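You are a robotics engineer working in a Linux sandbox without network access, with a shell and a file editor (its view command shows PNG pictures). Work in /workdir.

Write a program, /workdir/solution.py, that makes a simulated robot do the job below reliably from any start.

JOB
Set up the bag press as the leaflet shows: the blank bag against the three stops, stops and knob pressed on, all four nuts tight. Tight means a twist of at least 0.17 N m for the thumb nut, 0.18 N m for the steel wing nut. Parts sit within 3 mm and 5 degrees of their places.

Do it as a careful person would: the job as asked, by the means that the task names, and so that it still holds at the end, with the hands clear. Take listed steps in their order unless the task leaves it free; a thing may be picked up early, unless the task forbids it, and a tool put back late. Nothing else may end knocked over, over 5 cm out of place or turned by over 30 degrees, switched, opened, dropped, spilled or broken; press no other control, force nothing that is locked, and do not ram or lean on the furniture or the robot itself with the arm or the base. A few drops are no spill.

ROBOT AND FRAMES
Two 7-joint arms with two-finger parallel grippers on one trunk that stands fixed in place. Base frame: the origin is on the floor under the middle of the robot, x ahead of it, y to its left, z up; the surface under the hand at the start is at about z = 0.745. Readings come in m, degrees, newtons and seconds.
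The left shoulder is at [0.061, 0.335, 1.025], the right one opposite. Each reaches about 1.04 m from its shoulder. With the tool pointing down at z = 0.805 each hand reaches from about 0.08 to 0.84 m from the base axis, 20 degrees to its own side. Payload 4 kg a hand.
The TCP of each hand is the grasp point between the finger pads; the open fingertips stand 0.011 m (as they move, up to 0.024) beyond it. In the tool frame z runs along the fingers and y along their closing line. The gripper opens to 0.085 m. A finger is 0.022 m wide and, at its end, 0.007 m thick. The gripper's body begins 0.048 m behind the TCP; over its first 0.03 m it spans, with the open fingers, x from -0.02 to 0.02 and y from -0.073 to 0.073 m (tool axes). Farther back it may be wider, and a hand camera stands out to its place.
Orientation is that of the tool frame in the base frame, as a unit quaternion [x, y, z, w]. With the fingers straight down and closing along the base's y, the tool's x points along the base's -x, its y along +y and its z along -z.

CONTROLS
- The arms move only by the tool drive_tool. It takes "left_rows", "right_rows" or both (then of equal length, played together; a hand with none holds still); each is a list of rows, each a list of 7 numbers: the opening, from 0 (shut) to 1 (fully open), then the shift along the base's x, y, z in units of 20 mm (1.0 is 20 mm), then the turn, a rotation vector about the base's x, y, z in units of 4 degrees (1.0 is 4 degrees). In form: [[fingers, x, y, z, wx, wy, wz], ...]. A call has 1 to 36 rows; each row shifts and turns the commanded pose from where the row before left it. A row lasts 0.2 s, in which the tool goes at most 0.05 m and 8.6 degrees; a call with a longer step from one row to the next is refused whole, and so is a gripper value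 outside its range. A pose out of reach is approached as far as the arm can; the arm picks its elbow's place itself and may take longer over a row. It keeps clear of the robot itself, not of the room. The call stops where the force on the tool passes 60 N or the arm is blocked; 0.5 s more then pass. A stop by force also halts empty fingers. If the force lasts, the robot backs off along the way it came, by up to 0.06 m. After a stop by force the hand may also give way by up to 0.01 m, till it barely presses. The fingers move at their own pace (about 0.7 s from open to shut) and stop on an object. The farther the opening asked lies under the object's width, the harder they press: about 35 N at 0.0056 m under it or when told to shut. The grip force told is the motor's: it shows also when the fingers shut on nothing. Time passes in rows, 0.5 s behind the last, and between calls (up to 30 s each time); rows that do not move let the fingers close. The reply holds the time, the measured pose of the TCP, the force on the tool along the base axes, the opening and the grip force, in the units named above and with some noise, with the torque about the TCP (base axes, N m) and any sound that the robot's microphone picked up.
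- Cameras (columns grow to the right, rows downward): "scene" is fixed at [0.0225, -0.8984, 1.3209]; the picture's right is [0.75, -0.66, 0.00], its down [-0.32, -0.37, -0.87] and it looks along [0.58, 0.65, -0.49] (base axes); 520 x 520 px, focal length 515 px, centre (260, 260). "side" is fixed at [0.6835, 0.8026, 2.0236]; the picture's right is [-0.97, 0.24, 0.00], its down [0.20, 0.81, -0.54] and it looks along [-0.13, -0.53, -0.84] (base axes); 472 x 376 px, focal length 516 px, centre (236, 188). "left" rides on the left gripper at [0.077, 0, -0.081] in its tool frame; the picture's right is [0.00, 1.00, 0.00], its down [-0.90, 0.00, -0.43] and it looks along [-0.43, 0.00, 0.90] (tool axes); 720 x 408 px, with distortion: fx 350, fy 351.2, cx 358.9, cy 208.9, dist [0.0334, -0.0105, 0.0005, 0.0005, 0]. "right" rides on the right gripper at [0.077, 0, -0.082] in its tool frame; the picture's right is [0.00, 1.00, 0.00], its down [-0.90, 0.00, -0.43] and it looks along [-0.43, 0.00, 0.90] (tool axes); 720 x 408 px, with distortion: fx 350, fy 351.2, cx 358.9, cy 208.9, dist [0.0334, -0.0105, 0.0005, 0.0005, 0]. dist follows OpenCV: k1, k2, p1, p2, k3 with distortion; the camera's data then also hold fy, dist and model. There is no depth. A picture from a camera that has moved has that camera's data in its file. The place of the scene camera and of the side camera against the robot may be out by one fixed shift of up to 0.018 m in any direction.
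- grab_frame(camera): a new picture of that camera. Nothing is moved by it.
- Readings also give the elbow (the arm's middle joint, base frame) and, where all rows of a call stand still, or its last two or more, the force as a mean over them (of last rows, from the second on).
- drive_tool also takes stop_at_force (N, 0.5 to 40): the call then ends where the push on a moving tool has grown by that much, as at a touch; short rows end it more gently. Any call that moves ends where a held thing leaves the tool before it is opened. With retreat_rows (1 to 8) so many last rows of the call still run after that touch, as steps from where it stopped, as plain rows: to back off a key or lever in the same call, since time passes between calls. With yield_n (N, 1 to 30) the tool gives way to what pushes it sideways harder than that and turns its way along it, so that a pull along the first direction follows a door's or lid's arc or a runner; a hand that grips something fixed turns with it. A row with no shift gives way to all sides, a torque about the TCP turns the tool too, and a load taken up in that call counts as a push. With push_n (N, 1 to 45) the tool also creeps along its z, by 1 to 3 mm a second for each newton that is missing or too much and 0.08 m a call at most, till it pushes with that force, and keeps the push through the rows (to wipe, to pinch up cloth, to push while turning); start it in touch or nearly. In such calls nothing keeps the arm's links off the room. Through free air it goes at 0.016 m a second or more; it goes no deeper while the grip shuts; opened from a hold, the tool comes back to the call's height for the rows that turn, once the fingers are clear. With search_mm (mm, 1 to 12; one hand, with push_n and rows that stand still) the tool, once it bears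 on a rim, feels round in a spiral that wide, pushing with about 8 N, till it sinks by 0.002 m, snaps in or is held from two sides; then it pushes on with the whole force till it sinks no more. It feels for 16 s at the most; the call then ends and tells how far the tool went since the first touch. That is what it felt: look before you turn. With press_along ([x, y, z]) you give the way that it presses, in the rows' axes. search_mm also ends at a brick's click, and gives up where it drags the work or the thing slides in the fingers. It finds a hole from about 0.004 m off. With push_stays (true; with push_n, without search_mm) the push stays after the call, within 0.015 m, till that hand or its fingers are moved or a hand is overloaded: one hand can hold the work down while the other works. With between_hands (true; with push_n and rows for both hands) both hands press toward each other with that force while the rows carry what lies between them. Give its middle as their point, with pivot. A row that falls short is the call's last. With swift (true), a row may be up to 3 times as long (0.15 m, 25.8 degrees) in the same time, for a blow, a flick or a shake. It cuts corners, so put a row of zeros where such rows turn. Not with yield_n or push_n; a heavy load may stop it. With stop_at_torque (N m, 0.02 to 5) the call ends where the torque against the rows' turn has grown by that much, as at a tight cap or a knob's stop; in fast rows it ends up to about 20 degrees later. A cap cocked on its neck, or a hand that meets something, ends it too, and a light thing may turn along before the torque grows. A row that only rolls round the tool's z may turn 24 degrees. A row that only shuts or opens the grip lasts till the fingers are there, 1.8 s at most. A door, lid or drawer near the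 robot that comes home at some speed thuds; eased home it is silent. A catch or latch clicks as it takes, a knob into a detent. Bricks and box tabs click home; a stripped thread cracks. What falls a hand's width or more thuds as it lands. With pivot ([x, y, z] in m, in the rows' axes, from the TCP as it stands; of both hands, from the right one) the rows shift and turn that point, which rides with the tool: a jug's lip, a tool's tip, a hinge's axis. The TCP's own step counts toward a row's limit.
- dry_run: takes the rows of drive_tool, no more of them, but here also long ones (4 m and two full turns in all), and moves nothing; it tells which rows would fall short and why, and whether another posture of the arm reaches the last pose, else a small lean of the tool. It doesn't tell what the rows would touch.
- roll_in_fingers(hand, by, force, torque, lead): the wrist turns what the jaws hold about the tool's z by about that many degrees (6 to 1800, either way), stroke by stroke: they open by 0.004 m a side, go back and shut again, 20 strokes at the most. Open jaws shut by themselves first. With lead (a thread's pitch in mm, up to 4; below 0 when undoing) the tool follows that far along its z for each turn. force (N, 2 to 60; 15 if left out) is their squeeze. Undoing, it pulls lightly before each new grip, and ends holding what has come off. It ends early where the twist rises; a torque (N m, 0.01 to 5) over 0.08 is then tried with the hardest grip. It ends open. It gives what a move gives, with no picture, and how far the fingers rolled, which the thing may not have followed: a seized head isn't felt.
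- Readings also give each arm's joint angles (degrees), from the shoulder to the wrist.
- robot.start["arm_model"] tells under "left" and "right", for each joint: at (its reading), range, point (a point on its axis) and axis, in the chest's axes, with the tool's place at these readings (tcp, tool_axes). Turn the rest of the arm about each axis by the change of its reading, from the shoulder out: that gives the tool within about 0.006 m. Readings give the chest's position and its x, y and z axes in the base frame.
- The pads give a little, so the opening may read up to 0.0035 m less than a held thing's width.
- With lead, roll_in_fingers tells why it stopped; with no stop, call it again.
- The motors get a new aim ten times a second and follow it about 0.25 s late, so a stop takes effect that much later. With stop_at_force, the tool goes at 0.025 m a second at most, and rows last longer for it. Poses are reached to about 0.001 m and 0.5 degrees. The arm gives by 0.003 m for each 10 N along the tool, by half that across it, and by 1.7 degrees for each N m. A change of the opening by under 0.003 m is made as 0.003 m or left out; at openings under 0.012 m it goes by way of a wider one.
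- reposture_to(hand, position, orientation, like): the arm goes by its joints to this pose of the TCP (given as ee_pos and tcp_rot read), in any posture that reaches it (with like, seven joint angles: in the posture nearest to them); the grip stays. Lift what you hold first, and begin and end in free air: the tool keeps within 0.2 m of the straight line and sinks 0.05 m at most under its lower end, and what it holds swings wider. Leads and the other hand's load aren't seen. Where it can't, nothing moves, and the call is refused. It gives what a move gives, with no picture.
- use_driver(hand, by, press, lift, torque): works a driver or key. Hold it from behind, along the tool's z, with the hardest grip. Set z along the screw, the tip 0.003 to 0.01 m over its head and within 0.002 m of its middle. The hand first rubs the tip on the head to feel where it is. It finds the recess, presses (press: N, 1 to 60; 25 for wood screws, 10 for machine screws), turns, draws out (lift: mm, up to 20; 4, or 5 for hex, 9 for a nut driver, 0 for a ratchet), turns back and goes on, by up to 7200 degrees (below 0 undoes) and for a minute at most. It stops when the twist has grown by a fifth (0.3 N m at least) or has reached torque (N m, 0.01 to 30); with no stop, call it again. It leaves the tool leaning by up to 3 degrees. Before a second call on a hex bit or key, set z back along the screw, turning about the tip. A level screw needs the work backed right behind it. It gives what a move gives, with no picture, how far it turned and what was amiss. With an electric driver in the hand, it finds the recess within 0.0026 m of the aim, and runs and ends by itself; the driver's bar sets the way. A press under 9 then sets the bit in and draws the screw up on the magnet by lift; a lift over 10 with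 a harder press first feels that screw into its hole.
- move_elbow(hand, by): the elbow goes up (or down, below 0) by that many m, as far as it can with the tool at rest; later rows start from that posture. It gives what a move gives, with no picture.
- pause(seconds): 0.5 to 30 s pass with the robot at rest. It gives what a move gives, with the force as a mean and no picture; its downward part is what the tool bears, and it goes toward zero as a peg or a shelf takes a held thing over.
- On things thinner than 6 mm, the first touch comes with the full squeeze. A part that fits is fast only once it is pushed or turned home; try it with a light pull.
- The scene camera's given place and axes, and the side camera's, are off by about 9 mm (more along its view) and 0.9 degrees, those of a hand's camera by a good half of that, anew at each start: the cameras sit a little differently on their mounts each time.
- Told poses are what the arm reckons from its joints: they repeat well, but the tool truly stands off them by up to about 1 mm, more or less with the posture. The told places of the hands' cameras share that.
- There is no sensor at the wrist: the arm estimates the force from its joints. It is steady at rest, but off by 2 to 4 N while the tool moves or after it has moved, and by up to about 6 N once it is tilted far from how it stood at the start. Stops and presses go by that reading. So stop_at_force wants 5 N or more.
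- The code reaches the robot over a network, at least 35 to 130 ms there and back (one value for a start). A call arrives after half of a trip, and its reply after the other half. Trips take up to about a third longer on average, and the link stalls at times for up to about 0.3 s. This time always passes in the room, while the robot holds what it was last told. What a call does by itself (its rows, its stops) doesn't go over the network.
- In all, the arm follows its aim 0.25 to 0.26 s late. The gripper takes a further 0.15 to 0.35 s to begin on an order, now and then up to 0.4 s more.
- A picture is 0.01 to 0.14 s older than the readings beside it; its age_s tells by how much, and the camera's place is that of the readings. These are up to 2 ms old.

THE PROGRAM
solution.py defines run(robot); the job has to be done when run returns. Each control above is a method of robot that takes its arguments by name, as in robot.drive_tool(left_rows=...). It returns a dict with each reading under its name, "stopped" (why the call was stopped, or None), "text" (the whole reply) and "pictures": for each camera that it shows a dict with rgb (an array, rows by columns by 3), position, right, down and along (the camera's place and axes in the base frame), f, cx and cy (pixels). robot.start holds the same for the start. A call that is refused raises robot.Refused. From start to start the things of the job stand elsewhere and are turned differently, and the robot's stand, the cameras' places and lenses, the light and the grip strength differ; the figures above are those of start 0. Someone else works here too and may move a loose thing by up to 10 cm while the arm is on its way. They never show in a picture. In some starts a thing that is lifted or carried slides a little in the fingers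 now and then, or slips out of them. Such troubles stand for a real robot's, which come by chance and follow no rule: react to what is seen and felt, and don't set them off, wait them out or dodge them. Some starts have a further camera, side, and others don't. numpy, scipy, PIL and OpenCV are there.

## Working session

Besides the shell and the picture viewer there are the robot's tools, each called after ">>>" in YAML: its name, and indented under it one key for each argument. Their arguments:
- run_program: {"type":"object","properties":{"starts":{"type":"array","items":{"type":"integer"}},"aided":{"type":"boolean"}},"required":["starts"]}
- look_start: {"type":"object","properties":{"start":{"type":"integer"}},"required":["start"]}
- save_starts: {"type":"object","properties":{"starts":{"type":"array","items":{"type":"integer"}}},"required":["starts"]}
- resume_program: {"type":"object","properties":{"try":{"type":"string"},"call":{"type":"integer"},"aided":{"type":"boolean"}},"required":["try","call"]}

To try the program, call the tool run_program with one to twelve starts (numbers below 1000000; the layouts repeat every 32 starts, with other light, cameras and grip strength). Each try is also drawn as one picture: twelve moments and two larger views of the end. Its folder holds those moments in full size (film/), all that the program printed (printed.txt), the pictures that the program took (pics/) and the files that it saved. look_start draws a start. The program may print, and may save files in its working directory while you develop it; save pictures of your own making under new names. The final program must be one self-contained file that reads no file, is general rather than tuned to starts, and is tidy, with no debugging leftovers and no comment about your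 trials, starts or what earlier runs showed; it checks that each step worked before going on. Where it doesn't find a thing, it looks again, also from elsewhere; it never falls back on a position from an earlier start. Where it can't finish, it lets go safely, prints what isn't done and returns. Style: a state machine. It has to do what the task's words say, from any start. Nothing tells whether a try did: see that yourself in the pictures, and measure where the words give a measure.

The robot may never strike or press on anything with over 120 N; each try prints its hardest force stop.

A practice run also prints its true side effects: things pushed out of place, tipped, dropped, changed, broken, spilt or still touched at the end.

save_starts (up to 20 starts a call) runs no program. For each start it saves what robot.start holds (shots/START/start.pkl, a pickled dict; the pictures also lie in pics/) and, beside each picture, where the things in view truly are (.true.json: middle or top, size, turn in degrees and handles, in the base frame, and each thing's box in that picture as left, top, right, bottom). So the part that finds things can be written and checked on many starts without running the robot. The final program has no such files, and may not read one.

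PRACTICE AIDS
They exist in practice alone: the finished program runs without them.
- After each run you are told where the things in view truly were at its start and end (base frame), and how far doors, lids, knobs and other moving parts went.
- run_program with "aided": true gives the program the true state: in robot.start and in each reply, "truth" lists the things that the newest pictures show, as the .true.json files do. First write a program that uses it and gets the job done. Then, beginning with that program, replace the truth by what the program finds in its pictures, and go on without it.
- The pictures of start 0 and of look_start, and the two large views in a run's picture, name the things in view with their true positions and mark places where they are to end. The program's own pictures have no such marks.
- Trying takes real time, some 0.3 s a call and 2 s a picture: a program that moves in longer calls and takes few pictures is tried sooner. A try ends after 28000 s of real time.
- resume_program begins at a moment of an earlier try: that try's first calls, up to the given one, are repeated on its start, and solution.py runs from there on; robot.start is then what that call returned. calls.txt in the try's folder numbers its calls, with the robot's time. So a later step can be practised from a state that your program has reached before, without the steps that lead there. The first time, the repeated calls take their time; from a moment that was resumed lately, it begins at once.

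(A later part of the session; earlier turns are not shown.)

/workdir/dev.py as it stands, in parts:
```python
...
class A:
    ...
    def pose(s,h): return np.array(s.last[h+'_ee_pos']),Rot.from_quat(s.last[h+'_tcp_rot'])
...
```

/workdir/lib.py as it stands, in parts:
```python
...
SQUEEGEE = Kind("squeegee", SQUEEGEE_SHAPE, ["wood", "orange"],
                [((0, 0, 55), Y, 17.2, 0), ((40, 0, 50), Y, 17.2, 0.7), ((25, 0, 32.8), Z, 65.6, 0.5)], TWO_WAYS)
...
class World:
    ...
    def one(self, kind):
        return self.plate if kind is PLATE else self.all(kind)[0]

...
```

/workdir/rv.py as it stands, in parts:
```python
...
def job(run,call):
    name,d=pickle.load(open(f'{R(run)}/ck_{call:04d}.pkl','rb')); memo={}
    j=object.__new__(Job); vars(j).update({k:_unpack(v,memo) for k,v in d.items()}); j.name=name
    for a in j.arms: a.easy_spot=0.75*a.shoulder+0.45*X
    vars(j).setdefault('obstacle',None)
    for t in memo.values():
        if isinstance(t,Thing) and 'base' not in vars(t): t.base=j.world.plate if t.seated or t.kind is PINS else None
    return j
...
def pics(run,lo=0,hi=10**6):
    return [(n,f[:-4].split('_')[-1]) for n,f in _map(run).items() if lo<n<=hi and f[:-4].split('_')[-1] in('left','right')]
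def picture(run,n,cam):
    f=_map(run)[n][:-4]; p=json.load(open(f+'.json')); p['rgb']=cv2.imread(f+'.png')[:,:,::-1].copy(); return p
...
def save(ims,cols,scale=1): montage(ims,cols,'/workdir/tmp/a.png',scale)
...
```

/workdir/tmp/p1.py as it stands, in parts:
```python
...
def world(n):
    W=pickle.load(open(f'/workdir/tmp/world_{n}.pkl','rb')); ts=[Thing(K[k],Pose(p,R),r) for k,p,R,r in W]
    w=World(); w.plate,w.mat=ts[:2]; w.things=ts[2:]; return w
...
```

```bash
cd /workdir && ls runs | tail -20 && cat runs/061_start400/printed.txt | head -30 && grep -n "keeper\|ROUGH\|go failed\|squeegee" runs/061_start400/log.txt | cut -c1-260 | head -60
```

```text
057_start368
057_start371
057_start372
057_start375
058_start371
059_start371
060_start376
060_start377
060_start378
060_start395
060_start398
060_start399
060_start407
061_start379
061_start380
061_start381
061_start382
061_start383
061_start384
061_start400
keeper: the fingers met something on their way down
keeper: the fingers met something on their way down
keeper: the fingers met something on their way down
keeper: the fingers met something on their way down
keeper: the fingers met something on their way down
squeegee: the arm found no way
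squeegee: the arm found no way
The bag press is set up.
left 0 t 2634 real 3689 calls 1265
10:      squeegee [248.1 129.2 14.5] -127.3 1.623 0.933
17:      keeper [375.1 220.5 -13.6] 146.7 0.384 1.294
18:      keeper [293.6 250.7 -14.4] 93.0 0.869 1.4
194:choose keeper #250 t498 v44 left
195:inspect keeper #250 t498 v44 left
197:   inspect keeper ([0.237 0.682 0.907] [0.895 -0.274 0.754] 93.3 0 1.275)
198:plan keeper #256 t511 v45 right
199:   transfer right ROUGH 5.7 w 43.2 pick [0.882 -0.281 0.777] 45.0 [31.8 -31.8 0] put [0.646 -0.238 0.777] 45.0 [31.8 -31.8 0]
200:grasp keeper #256 t511 v45 right
201:   go failed False None [0.066 0.012 -0.008] [-12.2 61.9 -17.2 55.5 -8.2 44.1 73.4]
206:carry keeper #265 t533 v46 right
208:set_down keeper #268 t542 v46 right
211:choose keeper #273 t550 v46 right
212:inspect keeper #273 t550 v46 right
213:   go failed False None [-0.003 0.007 0.029] [-15.8 45.8 -11.1 108.5 85.7 -27.4 -37.3]
215:   inspect keeper ([6.4 12.6 -1.649] [0.665 -0.22 0.754] 134.9 0 1.356)
216:plan keeper #279 t574 v47 right
218:grasp keeper #279 t574 v47 right
221:recover keeper #283 t581 v48 right
222:choose keeper #285 t583 v48 right
223:inspect keeper #285 t583 v48 right
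224:   inspect keeper ([0.416 0.087 0.065] [0.866 -0.358 0.754] 147.0 0 1.23)
225:plan keeper #289 t590 v49 right
227:grasp keeper #289 t590 v49 right
230:carry keeper #295 t600 v50 right
233:set_down keeper #298 t607 v51 right
235:choose keeper #302 t612 v51 right
236:inspect keeper #302 t612 v51 right
237:   inspect keeper ([-0.532 -1.639 0.269] [0.628 0.017 0.772] -90.3 0 1.328)
238:plan keeper #307 t622 v52 left
240:grasp keeper #307 t622 v52 left
243:carry keeper #313 t633 v53 left
246:seat keeper #315 t635 v55 left
251:fasten keeper #322 t661 v55 left
252:check keeper #322 t661 v55 left
255:choose keeper #326 t664 v56 left
256:inspect keeper #326 t664 v56 left
258:   inspect keeper ([-1.341 0.127 0] [0.664 -0.22 0.754] 134.9 0 1.312)
259:plan keeper #332 t676 v57 right
261:grasp keeper #332 t676 v57 right
264:recover keeper #336 t682 v58 right
265:choose keeper #338 t685 v58 right
266:inspect keeper #338 t685 v58 right
267:   inspect keeper ([-0.003 -0.105 0] [0.664 -0.22 0.754] 135.0 0 1.299)
268:plan keeper #342 t688 v59 right
270:grasp keeper #342 t688 v59 right
273:recover keeper #346 t694 v60 right
274:choose keeper #348 t697 v60 right
275:track_plate keeper #348 t697 v60 right
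277:choose keeper #352 t700 v60 right
278:inspect keeper #352 t700 v60 right
279:   inspect keeper ([0.209 0.225 0] [0.664 -0.22 0.754] 134.7 0 1.333)
280:plan keeper #356 t705 v61 right
282:grasp keeper #356 t705 v61 right
285:recover keeper #360 t711 v62 right
286:choose keeper #362 t714 v62 right
287:inspect keeper #362 t714 v62 right
288:   inspect keeper ([-0.274 -0.279 0] [0.664 -0.22 0.754] 134.6 0 1.342)
289:plan keeper #366 t717 v63 right
291:grasp keeper #366 t717 v63 right
```

```bash
cd /workdir && cat rv.py && for s in 383 384; do echo == $s; cat runs/061_start$s/printed.txt | head; grep -n "go failed" runs/061_start$s/log.txt | cut -c1-260; done
```

```text
"""reload a dev run: job at a checkpoint, views at calls"""
import sys,os,glob,json,pickle,re
import lib; from lib import *
from dev import montage
_KINDS={k.name:k for k in list(vars(lib).values()) if isinstance(k,Kind)}
_CLS={c.__name__:c for c in (Pose,Thing,World,Arm,Step,Transfer)}
def _unpack(o,memo):
    if isinstance(o,tuple) and o and isinstance(o[0],str) and o[0]=='@kind': return _KINDS[o[1]]
    if isinstance(o,dict) and '@cls' in o:
        if id(o) not in memo:
            x=memo[id(o)]=object.__new__(_CLS[o['@cls']]); vars(x).update({k:_unpack(v,memo) for k,v in o.items() if k!='@cls'})
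            if isinstance(x,Thing): x.shape=x.kind.shape
        return memo[id(o)]
    if isinstance(o,(list,tuple)): return type(o)(_unpack(v,memo) for v in o)
    return o
def R(run): return run if '/' in run else '/workdir/runs/'+run
def job(run,call):
    name,d=pickle.load(open(f'{R(run)}/ck_{call:04d}.pkl','rb')); memo={}
    j=object.__new__(Job); vars(j).update({k:_unpack(v,memo) for k,v in d.items()}); j.name=name
    for a in j.arms: a.easy_spot=0.75*a.shoulder+0.45*X
    vars(j).setdefault('obstacle',None)
    for t in memo.values():
        if isinstance(t,Thing) and 'base' not in vars(t): t.base=j.world.plate if t.seated or t.kind is PINS else None
    return j
def cks(run): return [int(f[-8:-4]) for f in sorted(glob.glob(R(run)+'/ck_*.pkl'))]
import functools
@functools.cache
def _map(run):
    calls=[int(l.split()[0]) for l in open(R(run)+'/calls.txt') if 'grab_frame' in l]
    fs=sorted(glob.glob(R(run)+'/pics/*.png'),key=lambda f:int(os.path.basename(f).split('_')[0]))
    fs=[f for f in fs if not os.path.basename(f).startswith('000_')]
    return dict(zip(calls[len(calls)-len(fs):],fs))
def pics(run,lo=0,hi=10**6):
    return [(n,f[:-4].split('_')[-1]) for n,f in _map(run).items() if lo<n<=hi and f[:-4].split('_')[-1] in('left','right')]
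def picture(run,n,cam):
    f=_map(run)[n][:-4]; p=json.load(open(f+'.json')); p['rgb']=cv2.imread(f+'.png')[:,:,::-1].copy(); return p
def view(j,run,n,cam,opening=None):
    a=[a for a in j.arms if a.side==cam][0]; return a.view(picture(run,n,cam),opening)
def states(run):
    out=[]
    for l in open(R(run)+'/log.txt'):
        m=re.match(r'(\w+) (.*?) ?#(\d+) t(\d+) v(\d+)',l)
        if m: out.append((m[1],m[2],int(m[3])))
    return out
def draw(view,pairs,s=400,pad=12,gain=1.0,dots=True):
    uv=view.project(pairs[0][1](pairs[0][0].corners)); lo=np.maximum(uv.min(0)-pad,0).astype(int); hi=np.minimum(uv.max(0)+pad,view.size).astype(int)
    if (hi<=lo+2).any(): return np.zeros((10,10,3),np.uint8)
    if s>20: s=s/max(hi-lo)
    im=cv2.resize(cv2.convertScaleAbs(view.rgb[lo[1]:hi[1],lo[0]:hi[0],::-1],alpha=gain),None,fx=s,fy=s,interpolation=cv2.INTER_CUBIC)
    for (sh,po),c in zip(pairs*dots,[(255,0,255),(0,255,255),(0,0,255)]*9):
        for p in shown_edges(view,sh,po)[2]: cv2.circle(im,tuple(np.round(((p-lo+0.5)*s-0.5)*8).astype(int)),8,c,-1,cv2.LINE_AA,3)
    return im
def save(ims,cols,scale=1): montage(ims,cols,'/workdir/tmp/a.png',scale)
np.set_printoptions(precision=2,suppress=True,linewidth=200)
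def tune(build,th,insts,passes=3,fixed=(),rng=(1.2,0.6,0.3)):
    """insts: (views,pose,slack,axes)"""
    th=dict(th)
    for it in range(passes):
        sh=build(**th)
        insts=[(V,fit(V,sh,p,sl,(6,4,3,2,2) if it==0 else (3,2,2),ax),sl,ax) for V,p,sl,ax in insts]
        for k in th:
            if k in fixed: continue
            ds=np.linspace(-1,1,7)*rng[min(it,len(rng)-1)]; sc=[]
            for d in ds:
                s=build(**{**th,k:th[k]+d}); sc.append(sum(edge_score(V,s,p) for V,p,_,_ in insts))
            th[k]=round(th[k]+ds[np.argmax(sc)],2)
        print({k:float(v) for k,v in th.items()},round(max(sc)/len(insts),3))
    return build(**th),insts
def instances(runs,kindname,which=('carry','inspect','check')):
    out=[]
    for run in runs:
        S=states(run); C=cks(run)
        for i,(st,kind,n) in enumerate(S[:-1]):
            if kind!=kindname or st not in which or n>3000: continue
            if st=='carry':
                j=job(run,n); v=view(j,run,*pics(run,n)[0]); out.append(([v],v.hand@j.thing.in_hand,(1.5,.3,1.5,.3,1,.3),v.hand.R))
            elif st=='check':
                j=job(run,n); V=[view(j,run,*p,0.085) for p in pics(run,n,S[i+1][2])]
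                if V: out.append((j.world.dress(V,j.thing),j.thing.pose,(3,3,2,.5,.5,3),np.eye(3)))
            elif S[i+1][0]=='plan':
                c=[x for x in S[i:i+4] if x[0]=='carry']
                if c:
                    j=job(run,c[0][2]); V=[view(j,run,*p,0.085) for p in pics(run,n,S[i+1][2])]
                    out.append((j.world.dress(V,j.thing),j.thing.pose,(3,3,2,.5,.5,3),np.eye(3)))
    return out
== 383
screen: it does not go down
squeegee: the arm found no way
The bag press is set up.
left 0 t 1859 real 3061 calls 935
167:   go failed False None [0.017 0.052 -0.136] [47.1 52.0 -4.3 45.3 11.1 64.0 -22.4]
173:   go failed False None [-0.066 -0.284 -0.002] [34.2 59.4 -8.2 71.0 -62.2 21.4 105.1]
573:   go failed False None [-0.137 -0.778 0.22] [77.8 58.5 13.4 74.6 55.9 44.1 -113.4]
579:   go failed False None [0.005 0.011 -0.083] [30.4 26.6 17.4 94.7 -8.9 60.0 -10.3]
581:   go failed False None [0.078 -0.14 -0.266] [-7.7 6.8 -7.8 86.6 1 86.8 -0.1]
583:   go failed False None [0.077 -0.14 -0.266] [-7.7 6.8 -7.8 86.5 1 86.8 -0.1]
== 384
squeegee: the arm found no way
The bag press is set up.
left 0 t 1818 real 2600 calls 927
556:   go failed False None [-0.165 -0.798 0.172] [76.9 59.7 13.0 65.3 -124.2 -51.6 73.8]
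564:   go failed False None [0.006 0.087 -0.088] [30.0 29.8 22.3 90.2 -11.9 62.7 -4.9]
566:   go failed False None [0.107 -0.046 -0.269] [-3.6 6.4 -2.8 87.0 0.2 86.6 0.8]
568:   go failed False None [0.107 -0.046 -0.269] [-3.4 6.4 -2.9 87.1 0.4 86.4 0.5]
```

```bash
cd /workdir && sed -n 194,222p runs/061_start400/log.txt | cut -c1-240; sed -n 254,282p runs/061_start400/calls.txt | cut -c1-200; cat > tmp/q1.py <<'EOF'
from rv import *
run='061_start400'
ims=[]
for n,c in pics(run,250,283):
    p=picture(run,n,c); im=p['rgb'][:,:,::-1].copy(); cv2.putText(im,f'{n} {c}',(10,30),0,1,(0,0,255),2); ims.append(im)
save(ims,3,0.8)
j=job(run,256)
sq=j.world.one(SQUEEGEE); print(sq.pose.p, sq.pose.tilt, sq.pose.yaw, sq.pose.R)
EOF
./py tmp/q1.py
```

```text
choose keeper #250 t498 v44 left
inspect keeper #250 t498 v44 left
   move_elbow 0.013
   inspect keeper ([0.237 0.682 0.907] [0.895 -0.274 0.754] 93.3 0 1.275)
plan keeper #256 t511 v45 right
   transfer right ROUGH 5.7 w 43.2 pick [0.882 -0.281 0.777] 45.0 [31.8 -31.8 0] put [0.646 -0.238 0.777] 45.0 [31.8 -31.8 0]
grasp keeper #256 t511 v45 right
   go failed False None [0.066 0.012 -0.008] [-12.2 61.9 -17.2 55.5 -8.2 44.1 73.4]
   reposture_to None
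   move_elbow 0.018
   pregrasp [0.051 -0.464 0] [0 -0 -0.076] (117.4 137.7) 0.834
   gripped 0.024 0.043 [-1.308 -1 0.848]
carry keeper #265 t533 v46 right
   move_elbow 0.073
set_down keeper #268 t542 v46 right
   move_elbow 0.034
   set down [-0.696 -0.218 1.702] stopped in row 5 (right hand): the force on the tool changed by as much as was asked; the commanded pose now lies on the row's line, as far along as the tool got
choose keeper #273 t550 v46 right
inspect keeper #273 t550 v46 right
   go failed False None [-0.003 0.007 0.029] [-15.8 45.8 -11.1 108.5 85.7 -27.4 -37.3]
   reposture_to None
   inspect keeper ([6.4 12.6 -1.649] [0.665 -0.22 0.754] 134.9 0 1.356)
plan keeper #279 t574 v47 right
   transfer right STAGE 1.2 w 24.0 pick [0.66 -0.225 0.782] 44.9 [0 0 -0] put [0.626 0.01 0.8] 90.0 [-0 0 0]
grasp keeper #279 t574 v47 right
   pregrasp [0.162 0.868 -0] [0 -0 -0.038] (142.9 165.5) 0.848
   TROUBLE the fingers met something on their way down
recover keeper #283 t581 v48 right
choose keeper #285 t583 v48 right
254 509.4 s grab_frame
255 511.2 s drive_tool
256 511.6 s grab_frame
257 516.7 s drive_tool
258 521.3 s reposture_to
259 524.9 s drive_tool
260 526.5 s move_elbow
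261 526.9 s grab_frame
262 527.8 s drive_tool
263 529.8 s drive_tool
264 531.9 s drive_tool
265 533.3 s drive_tool
266 536.8 s drive_tool
267 542.1 s move_elbow
268 542.5 s grab_frame
269 543.4 s drive_tool
270 545.0 s move_elbow
271 547.0 s drive_tool
272 548.4 s drive_tool
273 549.6 s drive_tool
274 554.0 s drive_tool
275 569.7 s reposture_to
276 572.1 s drive_tool
277 572.5 s grab_frame
278 573.6 s drive_tool
279 574.0 s grab_frame
280 577.5 s drive_tool
281 578.0 s grab_frame
282 578.8 s drive_toolTraceback (most recent call last):
  File "/workdir/tmp/q1.py", line 7, in <module>
    j=job(run,256)
  File "/workdir/rv.py", line 18, in job
    name,d=pickle.load(open(f'{R(run)}/ck_{call:04d}.pkl','rb')); memo={}
                       ~~~~^^^^^^^^^^^^^^^^^^^^^^^^^^^^^^^^^^^^
FileNotFoundError: [Errno 2] No such file or directory: '/workdir/runs/061_start400/ck_0256.pkl'
```

View /workdir/tmp/a.png

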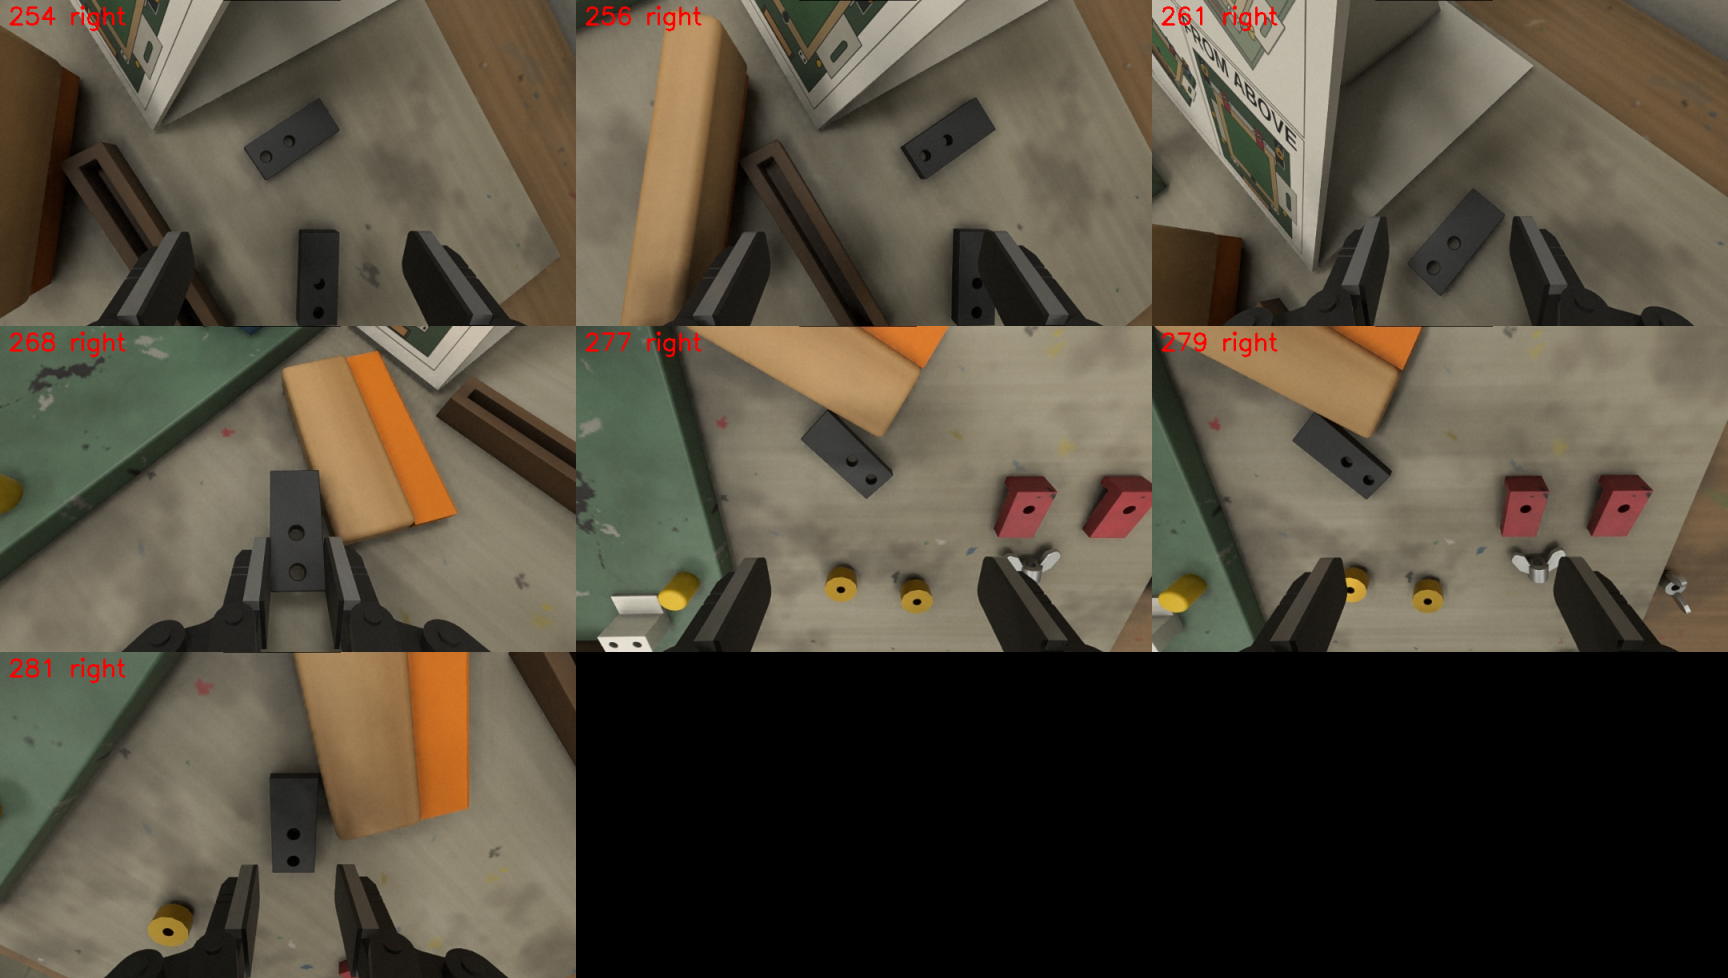

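```bash
cd /workdir && sed -n 568,600p runs/061_start383/log.txt | cut -c1-220; echo; sed -n 552,585p runs/061_start384/log.txt | cut -c1-220; grep -n "squeegee" runs/061_start400/log.txt | tail -30 | cut -c1-200; ls runs/061_start383/ck_* | tail -5
```

```text
   held ([-0.372 -0.005 -0] [-0.001 0.025 -0.001]) ([-1.86 0.1 1.285] [-0.008 0.26 -0.001]) (0.286 0.386)
set_down squeegee #884 t1728 v104 right
   set down [0.128 -0.014 1.216] None
choose squeegee #888 t1733 v104 right
inspect squeegee #888 t1733 v104 right
   go failed False None [-0.137 -0.778 0.22] [77.8 58.5 13.4 74.6 55.9 44.1 -113.4]
   reposture_to None
   inspect squeegee ([-2.6 1.565 -4.7] [0.497 0.268 0.806] 104.4 90.1 0.964)
plan squeegee #895 t1750 v105 left
   transfer left final 8.1 w 17.2 pick [0.499 0.195 0.814] 91.1 [65.1 1.33 -0] put [0.36 -0.038 0.844] -90.2 [25.0 -0.098 0]
grasp squeegee #895 t1750 v105 left
   go failed False None [0.005 0.011 -0.083] [30.4 26.6 17.4 94.7 -8.9 60.0 -10.3]
   reposture_to None
   go failed False None [0.078 -0.14 -0.266] [-7.7 6.8 -7.8 86.6 1 86.8 -0.1]
   reposture_to None
   go failed False None [0.077 -0.14 -0.266] [-7.7 6.8 -7.8 86.5 1 86.8 -0.1]
   reposture_to None
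   TROUBLE the arm found no way
recover squeegee #901 t1765 v105 left
choose squeegee #901 t1765 v105 left
inspect squeegee #901 t1765 v105 left
   inspect squeegee ([-0.44 -0.133 -1.498] [0.497 0.268 0.805] 168.8 89.9 0.972)
plan squeegee #905 t1769 v106 left
   transfer left final 8.9 w 17.2 pick [0.498 0.203 0.852] -88.9 [64.9 0.82 -0] put [0.36 0.017 0.837] -90.2 [-25.0 0.098 0]
grasp squeegee #905 t1769 v106 left
   pregrasp [1.427 -0.42 -0] [0 0.002 0.186] (49.6 63.3) 0.748
   gripped 0.018 0.017 [-0.138 -0.466 -0.506]
carry squeegee #911 t1790 v107 left
   held ([0.043 -0.031 -0] [-0.002 -0 -0.001]) ([-4.2 -0.022 -3.5] [-0.014 5.6 -0.008]) (0.55 0.617)
   base [-1.648 0.078 -0.001] 0.748
seat squeegee #913 t1794 v109 left
   lead [0.124 0.275 0.092] [-0.2 0.6 0.5]
   lead [0.124 -0.425 0.392] [1.3 0.9 0.8]

set_down squeegee #874 t1671 v106 right
   set down [-0.166 0.46 0.305] None
choose squeegee #878 t1677 v106 right
inspect squeegee #878 t1677 v106 right
   go failed False None [-0.165 -0.798 0.172] [76.9 59.7 13.0 65.3 -124.2 -51.6 73.8]
   MISS [4.5 16.7 -4.9] [-0.446 -1.954 10.6] [-0.3 -1.1 0] 
   reposture_to None
   move_elbow 0.033
   inspect squeegee ([-2.2 -0.171 -5.4] [0.525 0.219 0.805] -44.6 89.9 0.884)
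plan squeegee #887 t1710 v107 left
   transfer left final 7.5 w 17.2 pick [0.528 0.289 0.81] -91.7 [-69.8 2.3 0] put [0.456 -0.034 0.842] -89.9 [20.0 0.027 -0]
grasp squeegee #887 t1710 v107 left
   go failed False None [0.006 0.087 -0.088] [30.0 29.8 22.3 90.2 -11.9 62.7 -4.9]
   reposture_to None
   go failed False None [0.107 -0.046 -0.269] [-3.6 6.4 -2.8 87.0 0.2 86.6 0.8]
   reposture_to None
   go failed False None [0.107 -0.046 -0.269] [-3.4 6.4 -2.9 87.1 0.4 86.4 0.5]
   reposture_to None
   TROUBLE the arm found no way
recover squeegee #893 t1722 v107 left
choose squeegee #893 t1722 v107 left
inspect squeegee #893 t1722 v107 left
   inspect squeegee ([-0.433 -0.167 0.293] [0.524 0.219 0.805] -5.2 90.0 0.868)
plan squeegee #897 t1726 v108 left
   transfer left final 7.9 w 17.2 pick [0.528 0.284 0.851] 87.4 [-69.9 3.3 0] put [0.456 0.017 0.837] -89.9 [-20.0 -0.027 0]
grasp squeegee #897 t1726 v108 left
   pregrasp [0.641 -0.364 -0] [-0 -0.002 -0.093] (43.9 60.9) 0.687
   gripped 0.018 0.017 [0.531 0.103 0.559]
carry squeegee #903 t1748 v109 left
   held ([-0.115 0.018 0] [0.001 0 0.001]) ([-5.9 -0.017 0.284] [-0.005 -4.0 -0.002]) (0.47 0.608)
   base [2.1 -0.907 0.001] 0.645
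seat squeegee #905 t1755 v111 left
   lead [0.331 0.061 1.154] [0.2 1 -0.9]
   lead [0.031 -0.139 0.954] [0.8 0.9 -1.8]
686:choose squeegee #1191 t2482 v123 right
687:inspect squeegee #1191 t2482 v123 right
689:   inspect squeegee ([3.5 3.3 -2.1] [0.615 -0.26 0.807] 56.0 89.6 0.92)
690:plan squeegee #1197 t2494 v124 left
692:grasp squeegee #1197 t2494 v124 left
700:recover squeegee #1203 t2510 v124 left
701:choose squeegee #1203 t2510 v124 left
702:inspect squeegee #1203 t2510 v124 left
703:   inspect squeegee ([0.406 0.382 0.963] [0.615 -0.259 0.808] 72.8 89.9 0.905)
704:plan squeegee #1207 t2515 v125 left
706:grasp squeegee #1207 t2515 v125 left
714:recover squeegee #1213 t2536 v125 left
715:choose squeegee #1213 t2536 v125 left
716:track_plate squeegee #1213 t2536 v125 left
718:choose squeegee #1217 t2542 v125 left
719:inspect squeegee #1217 t2542 v125 left
720:   inspect squeegee ([0.084 0.194 0.36] [0.616 -0.259 0.808] 88.0 90.0 0.923)
721:plan squeegee #1221 t2547 v126 left
723:grasp squeegee #1221 t2547 v126 left
726:carry squeegee #1227 t2564 v127 left
728:set_down squeegee #1229 t2571 v128 left
730:choose squeegee #1233 t2576 v128 left
731:inspect squeegee #1233 t2576 v128 left
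732:   inspect squeegee ([-0.392 0.095 -1.941] [0.579 0.284 0.752] 89.7 0.66 0.925)
733:plan squeegee #1237 t2579 v129 left
735:grasp squeegee #1237 t2579 v129 left
739:carry squeegee #1244 t2601 v130 left
742:seat squeegee #1246 t2605 v132 left
749:fasten squeegee #1256 t2620 v132 left
750:check squeegee #1256 t2620 v132 left
runs/061_start383/ck_0911.pkl
runs/061_start383/ck_0913.pkl
runs/061_start383/ck_0926.pkl
runs/061_start383/ck_0930.pkl
runs/061_start383/ck_0934.pkl
```

```bash
cd /workdir && cat src/b_things.py
```

```text
# ---------------------------------------------------------------- kinds of things

ROUND = [placed(yaw=yaw) for yaw in range(0, 360, 15)]
TWO_WAYS = [Pose(), placed(yaw=180)]


class Kind:
    """A kind of thing: its shape, its pieces' colours, and the motions that leave it the same.

    A pinch is a way to grip it: the middle between the pads, the closing line, the width (mm) and a cost.
    The fingers may take it askew by one of its skews; it then swings square to them as it is lifted.
    """

    def __init__(self, name, shape, tones, pinches=(), same=(Pose(),), count=1, skews=(0,)):
        self.name, self.shape, self.pinches, self.same, self.count, self.skews = name, shape, pinches, same, count, skews
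        self.tone = tones[0]
        self.spots = [(tone, *self._face_spots(piece))
                      for tone, piece in zip(itertools.chain(tones, itertools.repeat(tones[-1])), shape.pieces) if tone]

    def _face_spots(self, piece):
        """Points spread over a piece's bare faces, with their normals."""
        hull, random = ConvexHull(piece), np.random.default_rng(0)
        a, b, c = piece[hull.simplices].transpose(1, 0, 2)
        area = np.linalg.norm(np.cross(b - a, c - a), axis=1)
        face = random.choice(len(area), int(np.clip(area.sum() / (8 * MM) ** 2, 6, 80)), p=area / area.sum())
        points = np.einsum("nk,nkd->nd", random.dirichlet((1, 1, 1), len(face)), piece[hull.simplices[face]])
        normals = hull.equations[face, :3]
        bare = ~self.shape.contains(points + 0.2 * MM * normals)
        for centre, _, radius in self.shape.marks:
            bare &= np.linalg.norm(points - centre, axis=1) > radius + MM
        return points[bare], normals[bare]

    def lying(self, downs, apart):
        """It on the level z = 0 with its middle over the origin, once for each distinct one of its own directions down."""
        found = []
        for down in downs:
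            if all(angle_between(same.R @ down, -pose.R[2]) > apart for same in self.same for pose in found):
                R = Rotation.align_vectors([-Z], [down])[0].as_matrix()
                found.append(Pose(np.r_[-(R @ self.shape.centre)[:2], -(self.shape.corners @ R[2]).min()], R))
        return found

    def restings(self):
        """The ways in which it stays lying on a level surface; upright comes first."""
        low, high = self.shape.corners.min(0), self.shape.corners.max(0)
        inside = low + (high - low) * np.random.default_rng(0).random((4000, 3))
        corners = self.shape.corners - inside[self.shape.contains(inside)].mean(0)
        downs = []
        for *down, height in sorted(np.unique(ConvexHull(corners).equations.round(6), axis=0), key=lambda plane: plane[2]):
            foot = self.lying([np.array(down)], 0)[0].R @ corners[corners @ down + height > -0.05 * MM].T
            if ConvexHull(foot[:2].T, qhull_options="QJ").equations[:, 2].max() < 0.03 * height:
                downs.append(np.array(down))
        return self.lying(downs, 9)

    def holds(self):
        return Grasps(self, False)

    def takes(self):
        return Grasps(self, True) if any(self.skews) else self.holds

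    @functools.cache
    def leanings(self, apart):
        """All the other ways in which it may lie when something props it up, so many degrees apart."""
        return self.lying(unit(np.random.default_rng(0).normal(size=(900, 3))), apart)


class Grasps:
    """All poses of the tool, in a thing's frame, at which the fingers hold one of its pinches, or else take it."""

    def __init__(self, kind, taking):
        found = []
        for middle, axis, width, cost in kind.pinches:
            across, middle = Z if axis[2] == 0 else np.cross(axis, X), np.array(middle) * MM
            for side, angle, depth in itertools.product((1, -1), range(0, 360, 5), (0, 2.5, 5, 8, 11)):
                along = turn(axis, angle) @ -across
                tool = Pose(middle + (depth * MM - fingertip(width * MM)) * along, np.c_[np.cross(side * axis, along), side * axis, along])
                if box_gaps(tool.inv(kind.shape.points[::2]), hand_boxes((width + 4) * MM)).min() > 1.2 * MM:
                    for skew in kind.skews:
                        pose = tool.turned(turn(tool.R[:, 0], skew * taking), middle)
                        found.append((pose.p, pose.R, (width + abs(skew * taking) / 3) * MM,
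                                      cost + 1.2 * ((depth - 9) / 9) ** 2 + abs(skew) / 6))
        self.p, self.R, self.width, self.cost = map(np.array, zip(*found))

    def __getitem__(self, index):
        return Pose(self.p[index], self.R[index])

    def at(self, poses):
        """The tool's places and rotations, by grasp and by pose of the thing."""
        p, R = np.array([pose.p for pose in poses]), np.array([pose.R for pose in poses])
        return p + np.einsum("sij,gj->gsi", R, self.p), R @ self.R[:, None]


class Thing:
    def __init__(self, kind, pose, rating=0.0):
        self.kind, self.shape, self.pose, self.rating = kind, kind.shape, pose, rating
        self.base = self.in_hand = None
        self.evidence, self.troubles = 0.0, 0

    @property
    def place(self):
        return self.pose(self.shape.centre)

    @property
    def telling_line(self):
        """The line of sight that shows how it lies: the two ends of a stop differ only by a hole, and the bag is thin."""
        return self.pose.R[:, 2] if self.kind in (STOP, BAG) else Z


PLATE = Kind("plate", PLATE_SHAPE, ["green", "wood"])
PINS = Kind("plate's pins", PINS_SHAPE, [None])
MAT = Kind("mat", MAT_SHAPE, ["plain"])
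LEAFLET = Kind("leaflet", LEAFLET_SHAPE, ["plain"])
EASEL = Kind("leaflet's easel", EASEL_SHAPE, [None])
HOLDER = Kind("holder", HOLDER_SHAPE, ["wood"])
BAG_STAND = Kind("bag's stand", BAG_STAND_SHAPE, ["wood"])
STOP = Kind("stop", STOP_SHAPE, ["yellow"], [((0, 0, 10), X, 18, 0)], ROUND, 3)
REST = Kind("rest", REST_SHAPE, ["white"], [((0, 0, 13), X, 32, 0), ((0, 0, 13), Y, 16, 0.2), ((0, 0, 11), Z, 22, 0.5)], count=2)
BLOCK = Kind("hinge block", BLOCK_SHAPE, ["blue"],
             [((0, 6, 12), X, 24, 0), ((0, -2.5, 12), Y, 56, 0.6), ((0, 7, 10.5), Z, 21, 0.5)], count=2)
BAR = Kind("hinge bar", BAR_SHAPE, ["plain"], [((0, 8, 14), Y, 16, 0), ((0, 8, 11), Z, 22, 0.5)], skews=(0, -6, 6, -12, 12, -16, 16))
KEEPER = Kind("keeper", KEEPER_SHAPE, ["black"],
              [((0, 7, 4.5), X, 24, 0), ((0, -12, 4.5), X, 24, 0.5), ((0, -3, 4.5), Y, 56, 0.6), ((0, -3, 4.5), Z, 9, 0.5)],
              [Pose(), Pose((0, 0, 9 * MM), turn(Y, 180))], 2)
THUMB_NUT = Kind("thumb nut", THUMB_NUT_SHAPE, ["yellow"], [((0, 0, 10.6), X, 23.4, 0)], ROUND, 2)
BAG = Kind("bag", BAG_SHAPE, ["plain"], [((x, 47, 0.5), Z, 4, abs(x) / 150) for x in (-80, -40, 0, 40)], skews=(0, -4, 4, -8, 8))
SCREEN = Kind("screen", SCREEN_SHAPE, ["wood"] * 4 + ["green", None],
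              [((-90, 0, 12), X, 20, 0), ((90, 0, 12), X, 20, 0), ((0, 85, 12), Y, 20, 0.3)])
JAW = Kind("jaw", JAW_SHAPE, ["red"],
           [((0, -2, 4.2), X, 24, 0), ((0, 3, -0.5), X, 24, 1.5), ((0, -6, 4.2), Y, 40, 0.6), ((0, -10, 4.2), Z, 8.3, 0.5)], count=2)
WING_NUT = Kind("wing nut", WING_NUT_SHAPE, ["steel"], [((0, 0, 8), Y, 15, 0), ((0, 0, 17), X, 39.4, 1)], TWO_WAYS, 2)
KNOB = Kind("knob", KNOB_SHAPE, ["black"], [((0, 0, 19), X, 24, 0)], ROUND)
SQUEEGEE = Kind("squeegee", SQUEEGEE_SHAPE, ["wood", "orange"],
                [((0, 0, 55), Y, 17.2, 0), ((40, 0, 50), Y, 17.2, 0.7), ((25, 0, 32.8), Z, 65.6, 0.5)], TWO_WAYS)
SMALL_KINDS = [STOP, REST, BLOCK, KEEPER, THUMB_NUT, JAW, WING_NUT, KNOB]
LOOSE_KINDS = [BAG, SCREEN, SQUEEGEE, HOLDER, BAR] + SMALL_KINDS


def lookalikes(tone):
    return [kind for kind in SMALL_KINDS if kind.tone == tone or {kind.tone, tone} == {"white", "steel"}]
```

```bash
cd /workdir && sed -n 256,330p runs/061_start400/log.txt | cut -c1-200 | grep -v "^choose\|^recover\|^plan\|^inspect\|^grasp"; grep -h "met something" runs/0[45]*/printed.txt runs/06*/printed.txt | sort | uniq -c; grep -c "met something" runs/0[456]*/printed.txt | grep -v ":0"
```

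```text
   move_elbow 0.018
   inspect keeper ([-1.341 0.127 0] [0.664 -0.22 0.754] 134.9 0 1.312)
   transfer right final 3.0 w 24.0 pick [0.662 -0.222 0.782] -135.1 [-7.1 7.1 0] put [0.771 -0.099 0.821] 0.046 [0.008 -10.0 0]
   pregrasp [-0 0.014 0.001] [0 -0 0.188] (136.2 165.5) 0.808
   TROUBLE the fingers met something on their way down
   inspect keeper ([-0.003 -0.105 0] [0.664 -0.22 0.754] 135.0 0 1.299)
   transfer right final 3.0 w 24.0 pick [0.662 -0.222 0.782] -135.0 [-7.1 7.1 0] put [0.771 -0.099 0.821] 0.046 [0.008 -10.0 0]
   pregrasp [0.136 0.198 0] [-0 -0 0.149] (134.5 165.5) 0.799
   TROUBLE the fingers met something on their way down
track_plate keeper #348 t697 v60 right
   plate [0.452 0.543 -0] -0 (1.126)
   inspect keeper ([0.209 0.225 0] [0.664 -0.22 0.754] 134.7 0 1.333)
   transfer right final 3.0 w 24.0 pick [0.662 -0.222 0.782] -135.3 [-7.0 7.1 0] put [0.771 -0.099 0.821] 0.046 [0.008 -10.0 0]
   pregrasp [-0.376 -0.31 0] [-0 0 0.281] (137.1 165.5) 0.814
   TROUBLE the fingers met something on their way down
   inspect keeper ([-0.274 -0.279 0] [0.664 -0.22 0.754] 134.6 0 1.342)
   transfer right final 3.0 w 24.0 pick [0.662 -0.222 0.782] -135.4 [-7.0 7.1 0] put [0.771 -0.099 0.821] 0.046 [0.008 -10.0 0]
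   pregrasp [-0.028 0.101 0.001] [0 -0 0.29] (137.4 165.5) 0.816
   TROUBLE the fingers met something on their way down
   inspect keeper ([-0.036 0.187 0] [0.664 -0.22 0.754] 134.8 0 1.343)
   transfer right final 3.0 w 24.0 pick [0.662 -0.222 0.782] -135.2 [-7.0 7.1 0] put [0.771 -0.099 0.821] 0.046 [0.008 -10.0 0]
   pregrasp [-0.128 -0.07 0.001] [-0 0 0.102] (140.8 165.5) 0.836
   gripped 0.024 0.024 [0.28 0.386 -0.429]
carry keeper #382 t739 v66 right
   held ([-0.831 -0.013 -0.001] [0 -0.012 -0.002]) ([-1.043 -0.018 0.303] [0.001 -0.549 -0.007]) (0.755 0.74)
   base [0.585 -0.165 0] 0.992
seat keeper #384 t744 v68 right
   seat [-0.597 0.127 17.5] [-0.114 0.142 -0.055] [0.9 1.1 0.8] stopped in row 8 (right hand): the force on the to
   seat [-0.997 0.427 -0.045] [-0.343 0.608 -0.075] [1.5 0.8 2.4] stopped in row 2 (right hand): it sank and bears a
fasten keeper #390 t754 v68 right
check keeper #390 t754 v68 right
   in place [-0.087 -0.55 0.87] [0.198 -0.07 0.058] 0.801 0.892
   inspect thumb nut ([-1.767 -1.301 1.416] [0.566 -0.211 0.754] 2.7 0 1.247)
   transfer left final 0.793 w 23.4 pick [0.564 -0.208 0.783] -57.3 [-8.4 -5.4 0] put [0.766 0.137 0.831] 0.046 [0.008 -10.0 0]
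   pregrasp [0.403 -0.292 -0] [-0 0 -0.014] (79.3 100.2) 0.768
   gripped 0.024 0.023 [-0.582 0.211 0.024]
carry thumb nut #405 t778 v71 left
   held ([-0.472 -0.006 -0] [0 0.001 0]) ([-0.478 -0.006 -0.015] [0 -0.043 0]) (0.797 0.798)
   base [-1.246 -0.765 0] 0.997
seat thumb nut #407 t782 v73 left
   seat [-0.245 -0.01 9.8] [0.094 0.129 0.192] [0.5 0 0.1] stopped in row 8 (left hand): the force on the too
   seat [0.055 2.2 5.2] [-0.343 0.357 -0.076] [-0.2 -0.5 0.3] stopped in row 2 (left hand): it sank and bears ag
fasten thumb nut #413 t799 v73 left
screw_thumb_nut thumb nut #413 t799 v73 left
   strokes left -16 54.5 -25.5 5.2
   stroke 5.2 [0.299 -0.084 -0.898] [0.1 0.3 -0.1] [22.4]
   stroke 5.0 [-0.201 0.216 -0.275] [-0.6 -0.7 0.7] [23.1]
      5 keeper: the fingers met something on their way down
      1 rest: the fingers met something on their way down
      1 thumb nut: the fingers met something on their way down
runs/060_start395/printed.txt:2
runs/061_start400/printed.txt:5
```

```bash
cd /workdir && for r in runs/05[1-6]* runs/06*; do echo "$r: $(tail -n 2 $r/printed.txt | head -1 | cut -c1-100) | $(wc -l < $r/printed.txt)"; done; cat runs/05[1-6]*/printed.txt runs/06*/printed.txt | grep -v "^left \|^The bag" | sort | uniq -c | sort -rn | head -50
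```

```text
runs/051_start285: lowered [ 2.10229924 -0.82983215 12.10869629] [ 0.8  1.5 17.6] | 2
runs/052_start285: left 1 t 431 real 64 calls 226 | 1
runs/053_start320: Not done: wing nut, knob, squeegee | 5
runs/053_start323: The bag press is set up. | 4
runs/053_start324: The bag press is set up. | 3
runs/053_start330: The bag press is set up. | 2
runs/053_start331: The bag press is set up. | 2
runs/053_start332: Not done: wing nut, knob, squeegee | 4
runs/053_start333: The bag press is set up. | 5
runs/054_start320: wing nut: it slipped out of the fingers | 4
runs/055_start334: The bag press is set up. | 6
runs/055_start335: Not done: wing nut, wing nut, knob, squeegee | 11
runs/055_start336: Not done: thumb nut, thumb nut, bag, screen, jaw, jaw, wing nut, wing nut, knob, squeegee | 13
runs/055_start337: The bag press is set up. | 4
runs/055_start338: The bag press is set up. | 3
runs/055_start339: The bag press is set up. | 2
runs/055_start340: The bag press is set up. | 2
runs/056_start336: home ok [-3.5, 6.5, -3.0, 86.8, 0.5, 86.6, 0.5] [ 0.1071 -0.338   1.443 ] | 4
runs/060_start376: The bag press is set up. | 2
runs/060_start377: The bag press is set up. | 5
runs/060_start378: The bag press is set up. | 3
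runs/060_start395: The bag press is set up. | 8
runs/060_start398: The bag press is set up. | 3
runs/060_start399: The bag press is set up. | 3
runs/060_start407: The bag press is set up. | 4
runs/061_start379: The bag press is set up. | 3
runs/061_start380: The bag press is set up. | 2
runs/061_start381: The bag press is set up. | 3
runs/061_start382: The bag press is set up. | 2
runs/061_start383: The bag press is set up. | 4
runs/061_start384: The bag press is set up. | 3
runs/061_start400: The bag press is set up. | 9
      7 thumb nut: it does not go down
      6 wing nut: it slipped out of the fingers
      5 wing nut: it is not where it was seen
      5 squeegee: the arm found no way
      5 keeper: the fingers met something on their way down
      4 stop: it has been moved
      3 keeper: it found no way there; nothing moved
      2 wing nut: it has been moved
      2 wing nut: it does not go down
      2 stop: it slipped out of the fingers
      2 screen: it slipped out of the fingers
      2 screen: it does not sit at its place
      2 rest: it has been moved
      2 Not done: wing nut, knob, squeegee
      1 wing nut: the wings lie across the fingers
      1 wing nut: the fingers slid off its wings
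      1 wing nut: the fingers did not shut on it
      1 wing nut: it does not sit at its place
      1 wing nut: it does not get tight
      1 thumb nut: the fingers met something on their way down
      1 thumb nut: it does not sit at its place
      1 stop: the arm found no way
      1 squeegee: it slipped out of the fingers
      1 screen: it does not go down
      1 rest: the fingers met something on their way down
      1 rest: no hand can take the rest
      1 rest: it is not where it was seen
      1 lowered [ 2.10229924 -0.82983215 12.10869629] [ 0.8  1.5 17.6]
      1 keeper: it slipped out of the fingers
      1 keeper: it does not sit at its place
      1 jaw: it slipped out of the fingers
      1 home ok [-3.5, 6.6, -3.0, 86.8, 0.5, 86.6, 0.5] [ 0.1071 -0.338   1.443 ]
      1 home ok [-3.5, 6.5, -3.0, 86.8, 0.5, 86.6, 0.5] [ 0.1071 -0.338   1.443 ]
      1 hinge block: no hand can take the hinge block
      1 hinge bar: it does not sit at its place
      1 hinge bar: it does not go down
      1 bag: it does not lie flat on the plate
      1 [54.9, 43.8, 116.7, 88.4, 139.1, -109.3, -152.9] [ 0.4207 -0.3354  1.1154] [ 0.2419 -0.0968  1.325 ]
      1 Not done: wing nut, wing nut, knob, squeegee
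      1 Not done: thumb nut, thumb nut, bag, screen, jaw, jaw, wing nut, wing nut, knob, squeegee
```

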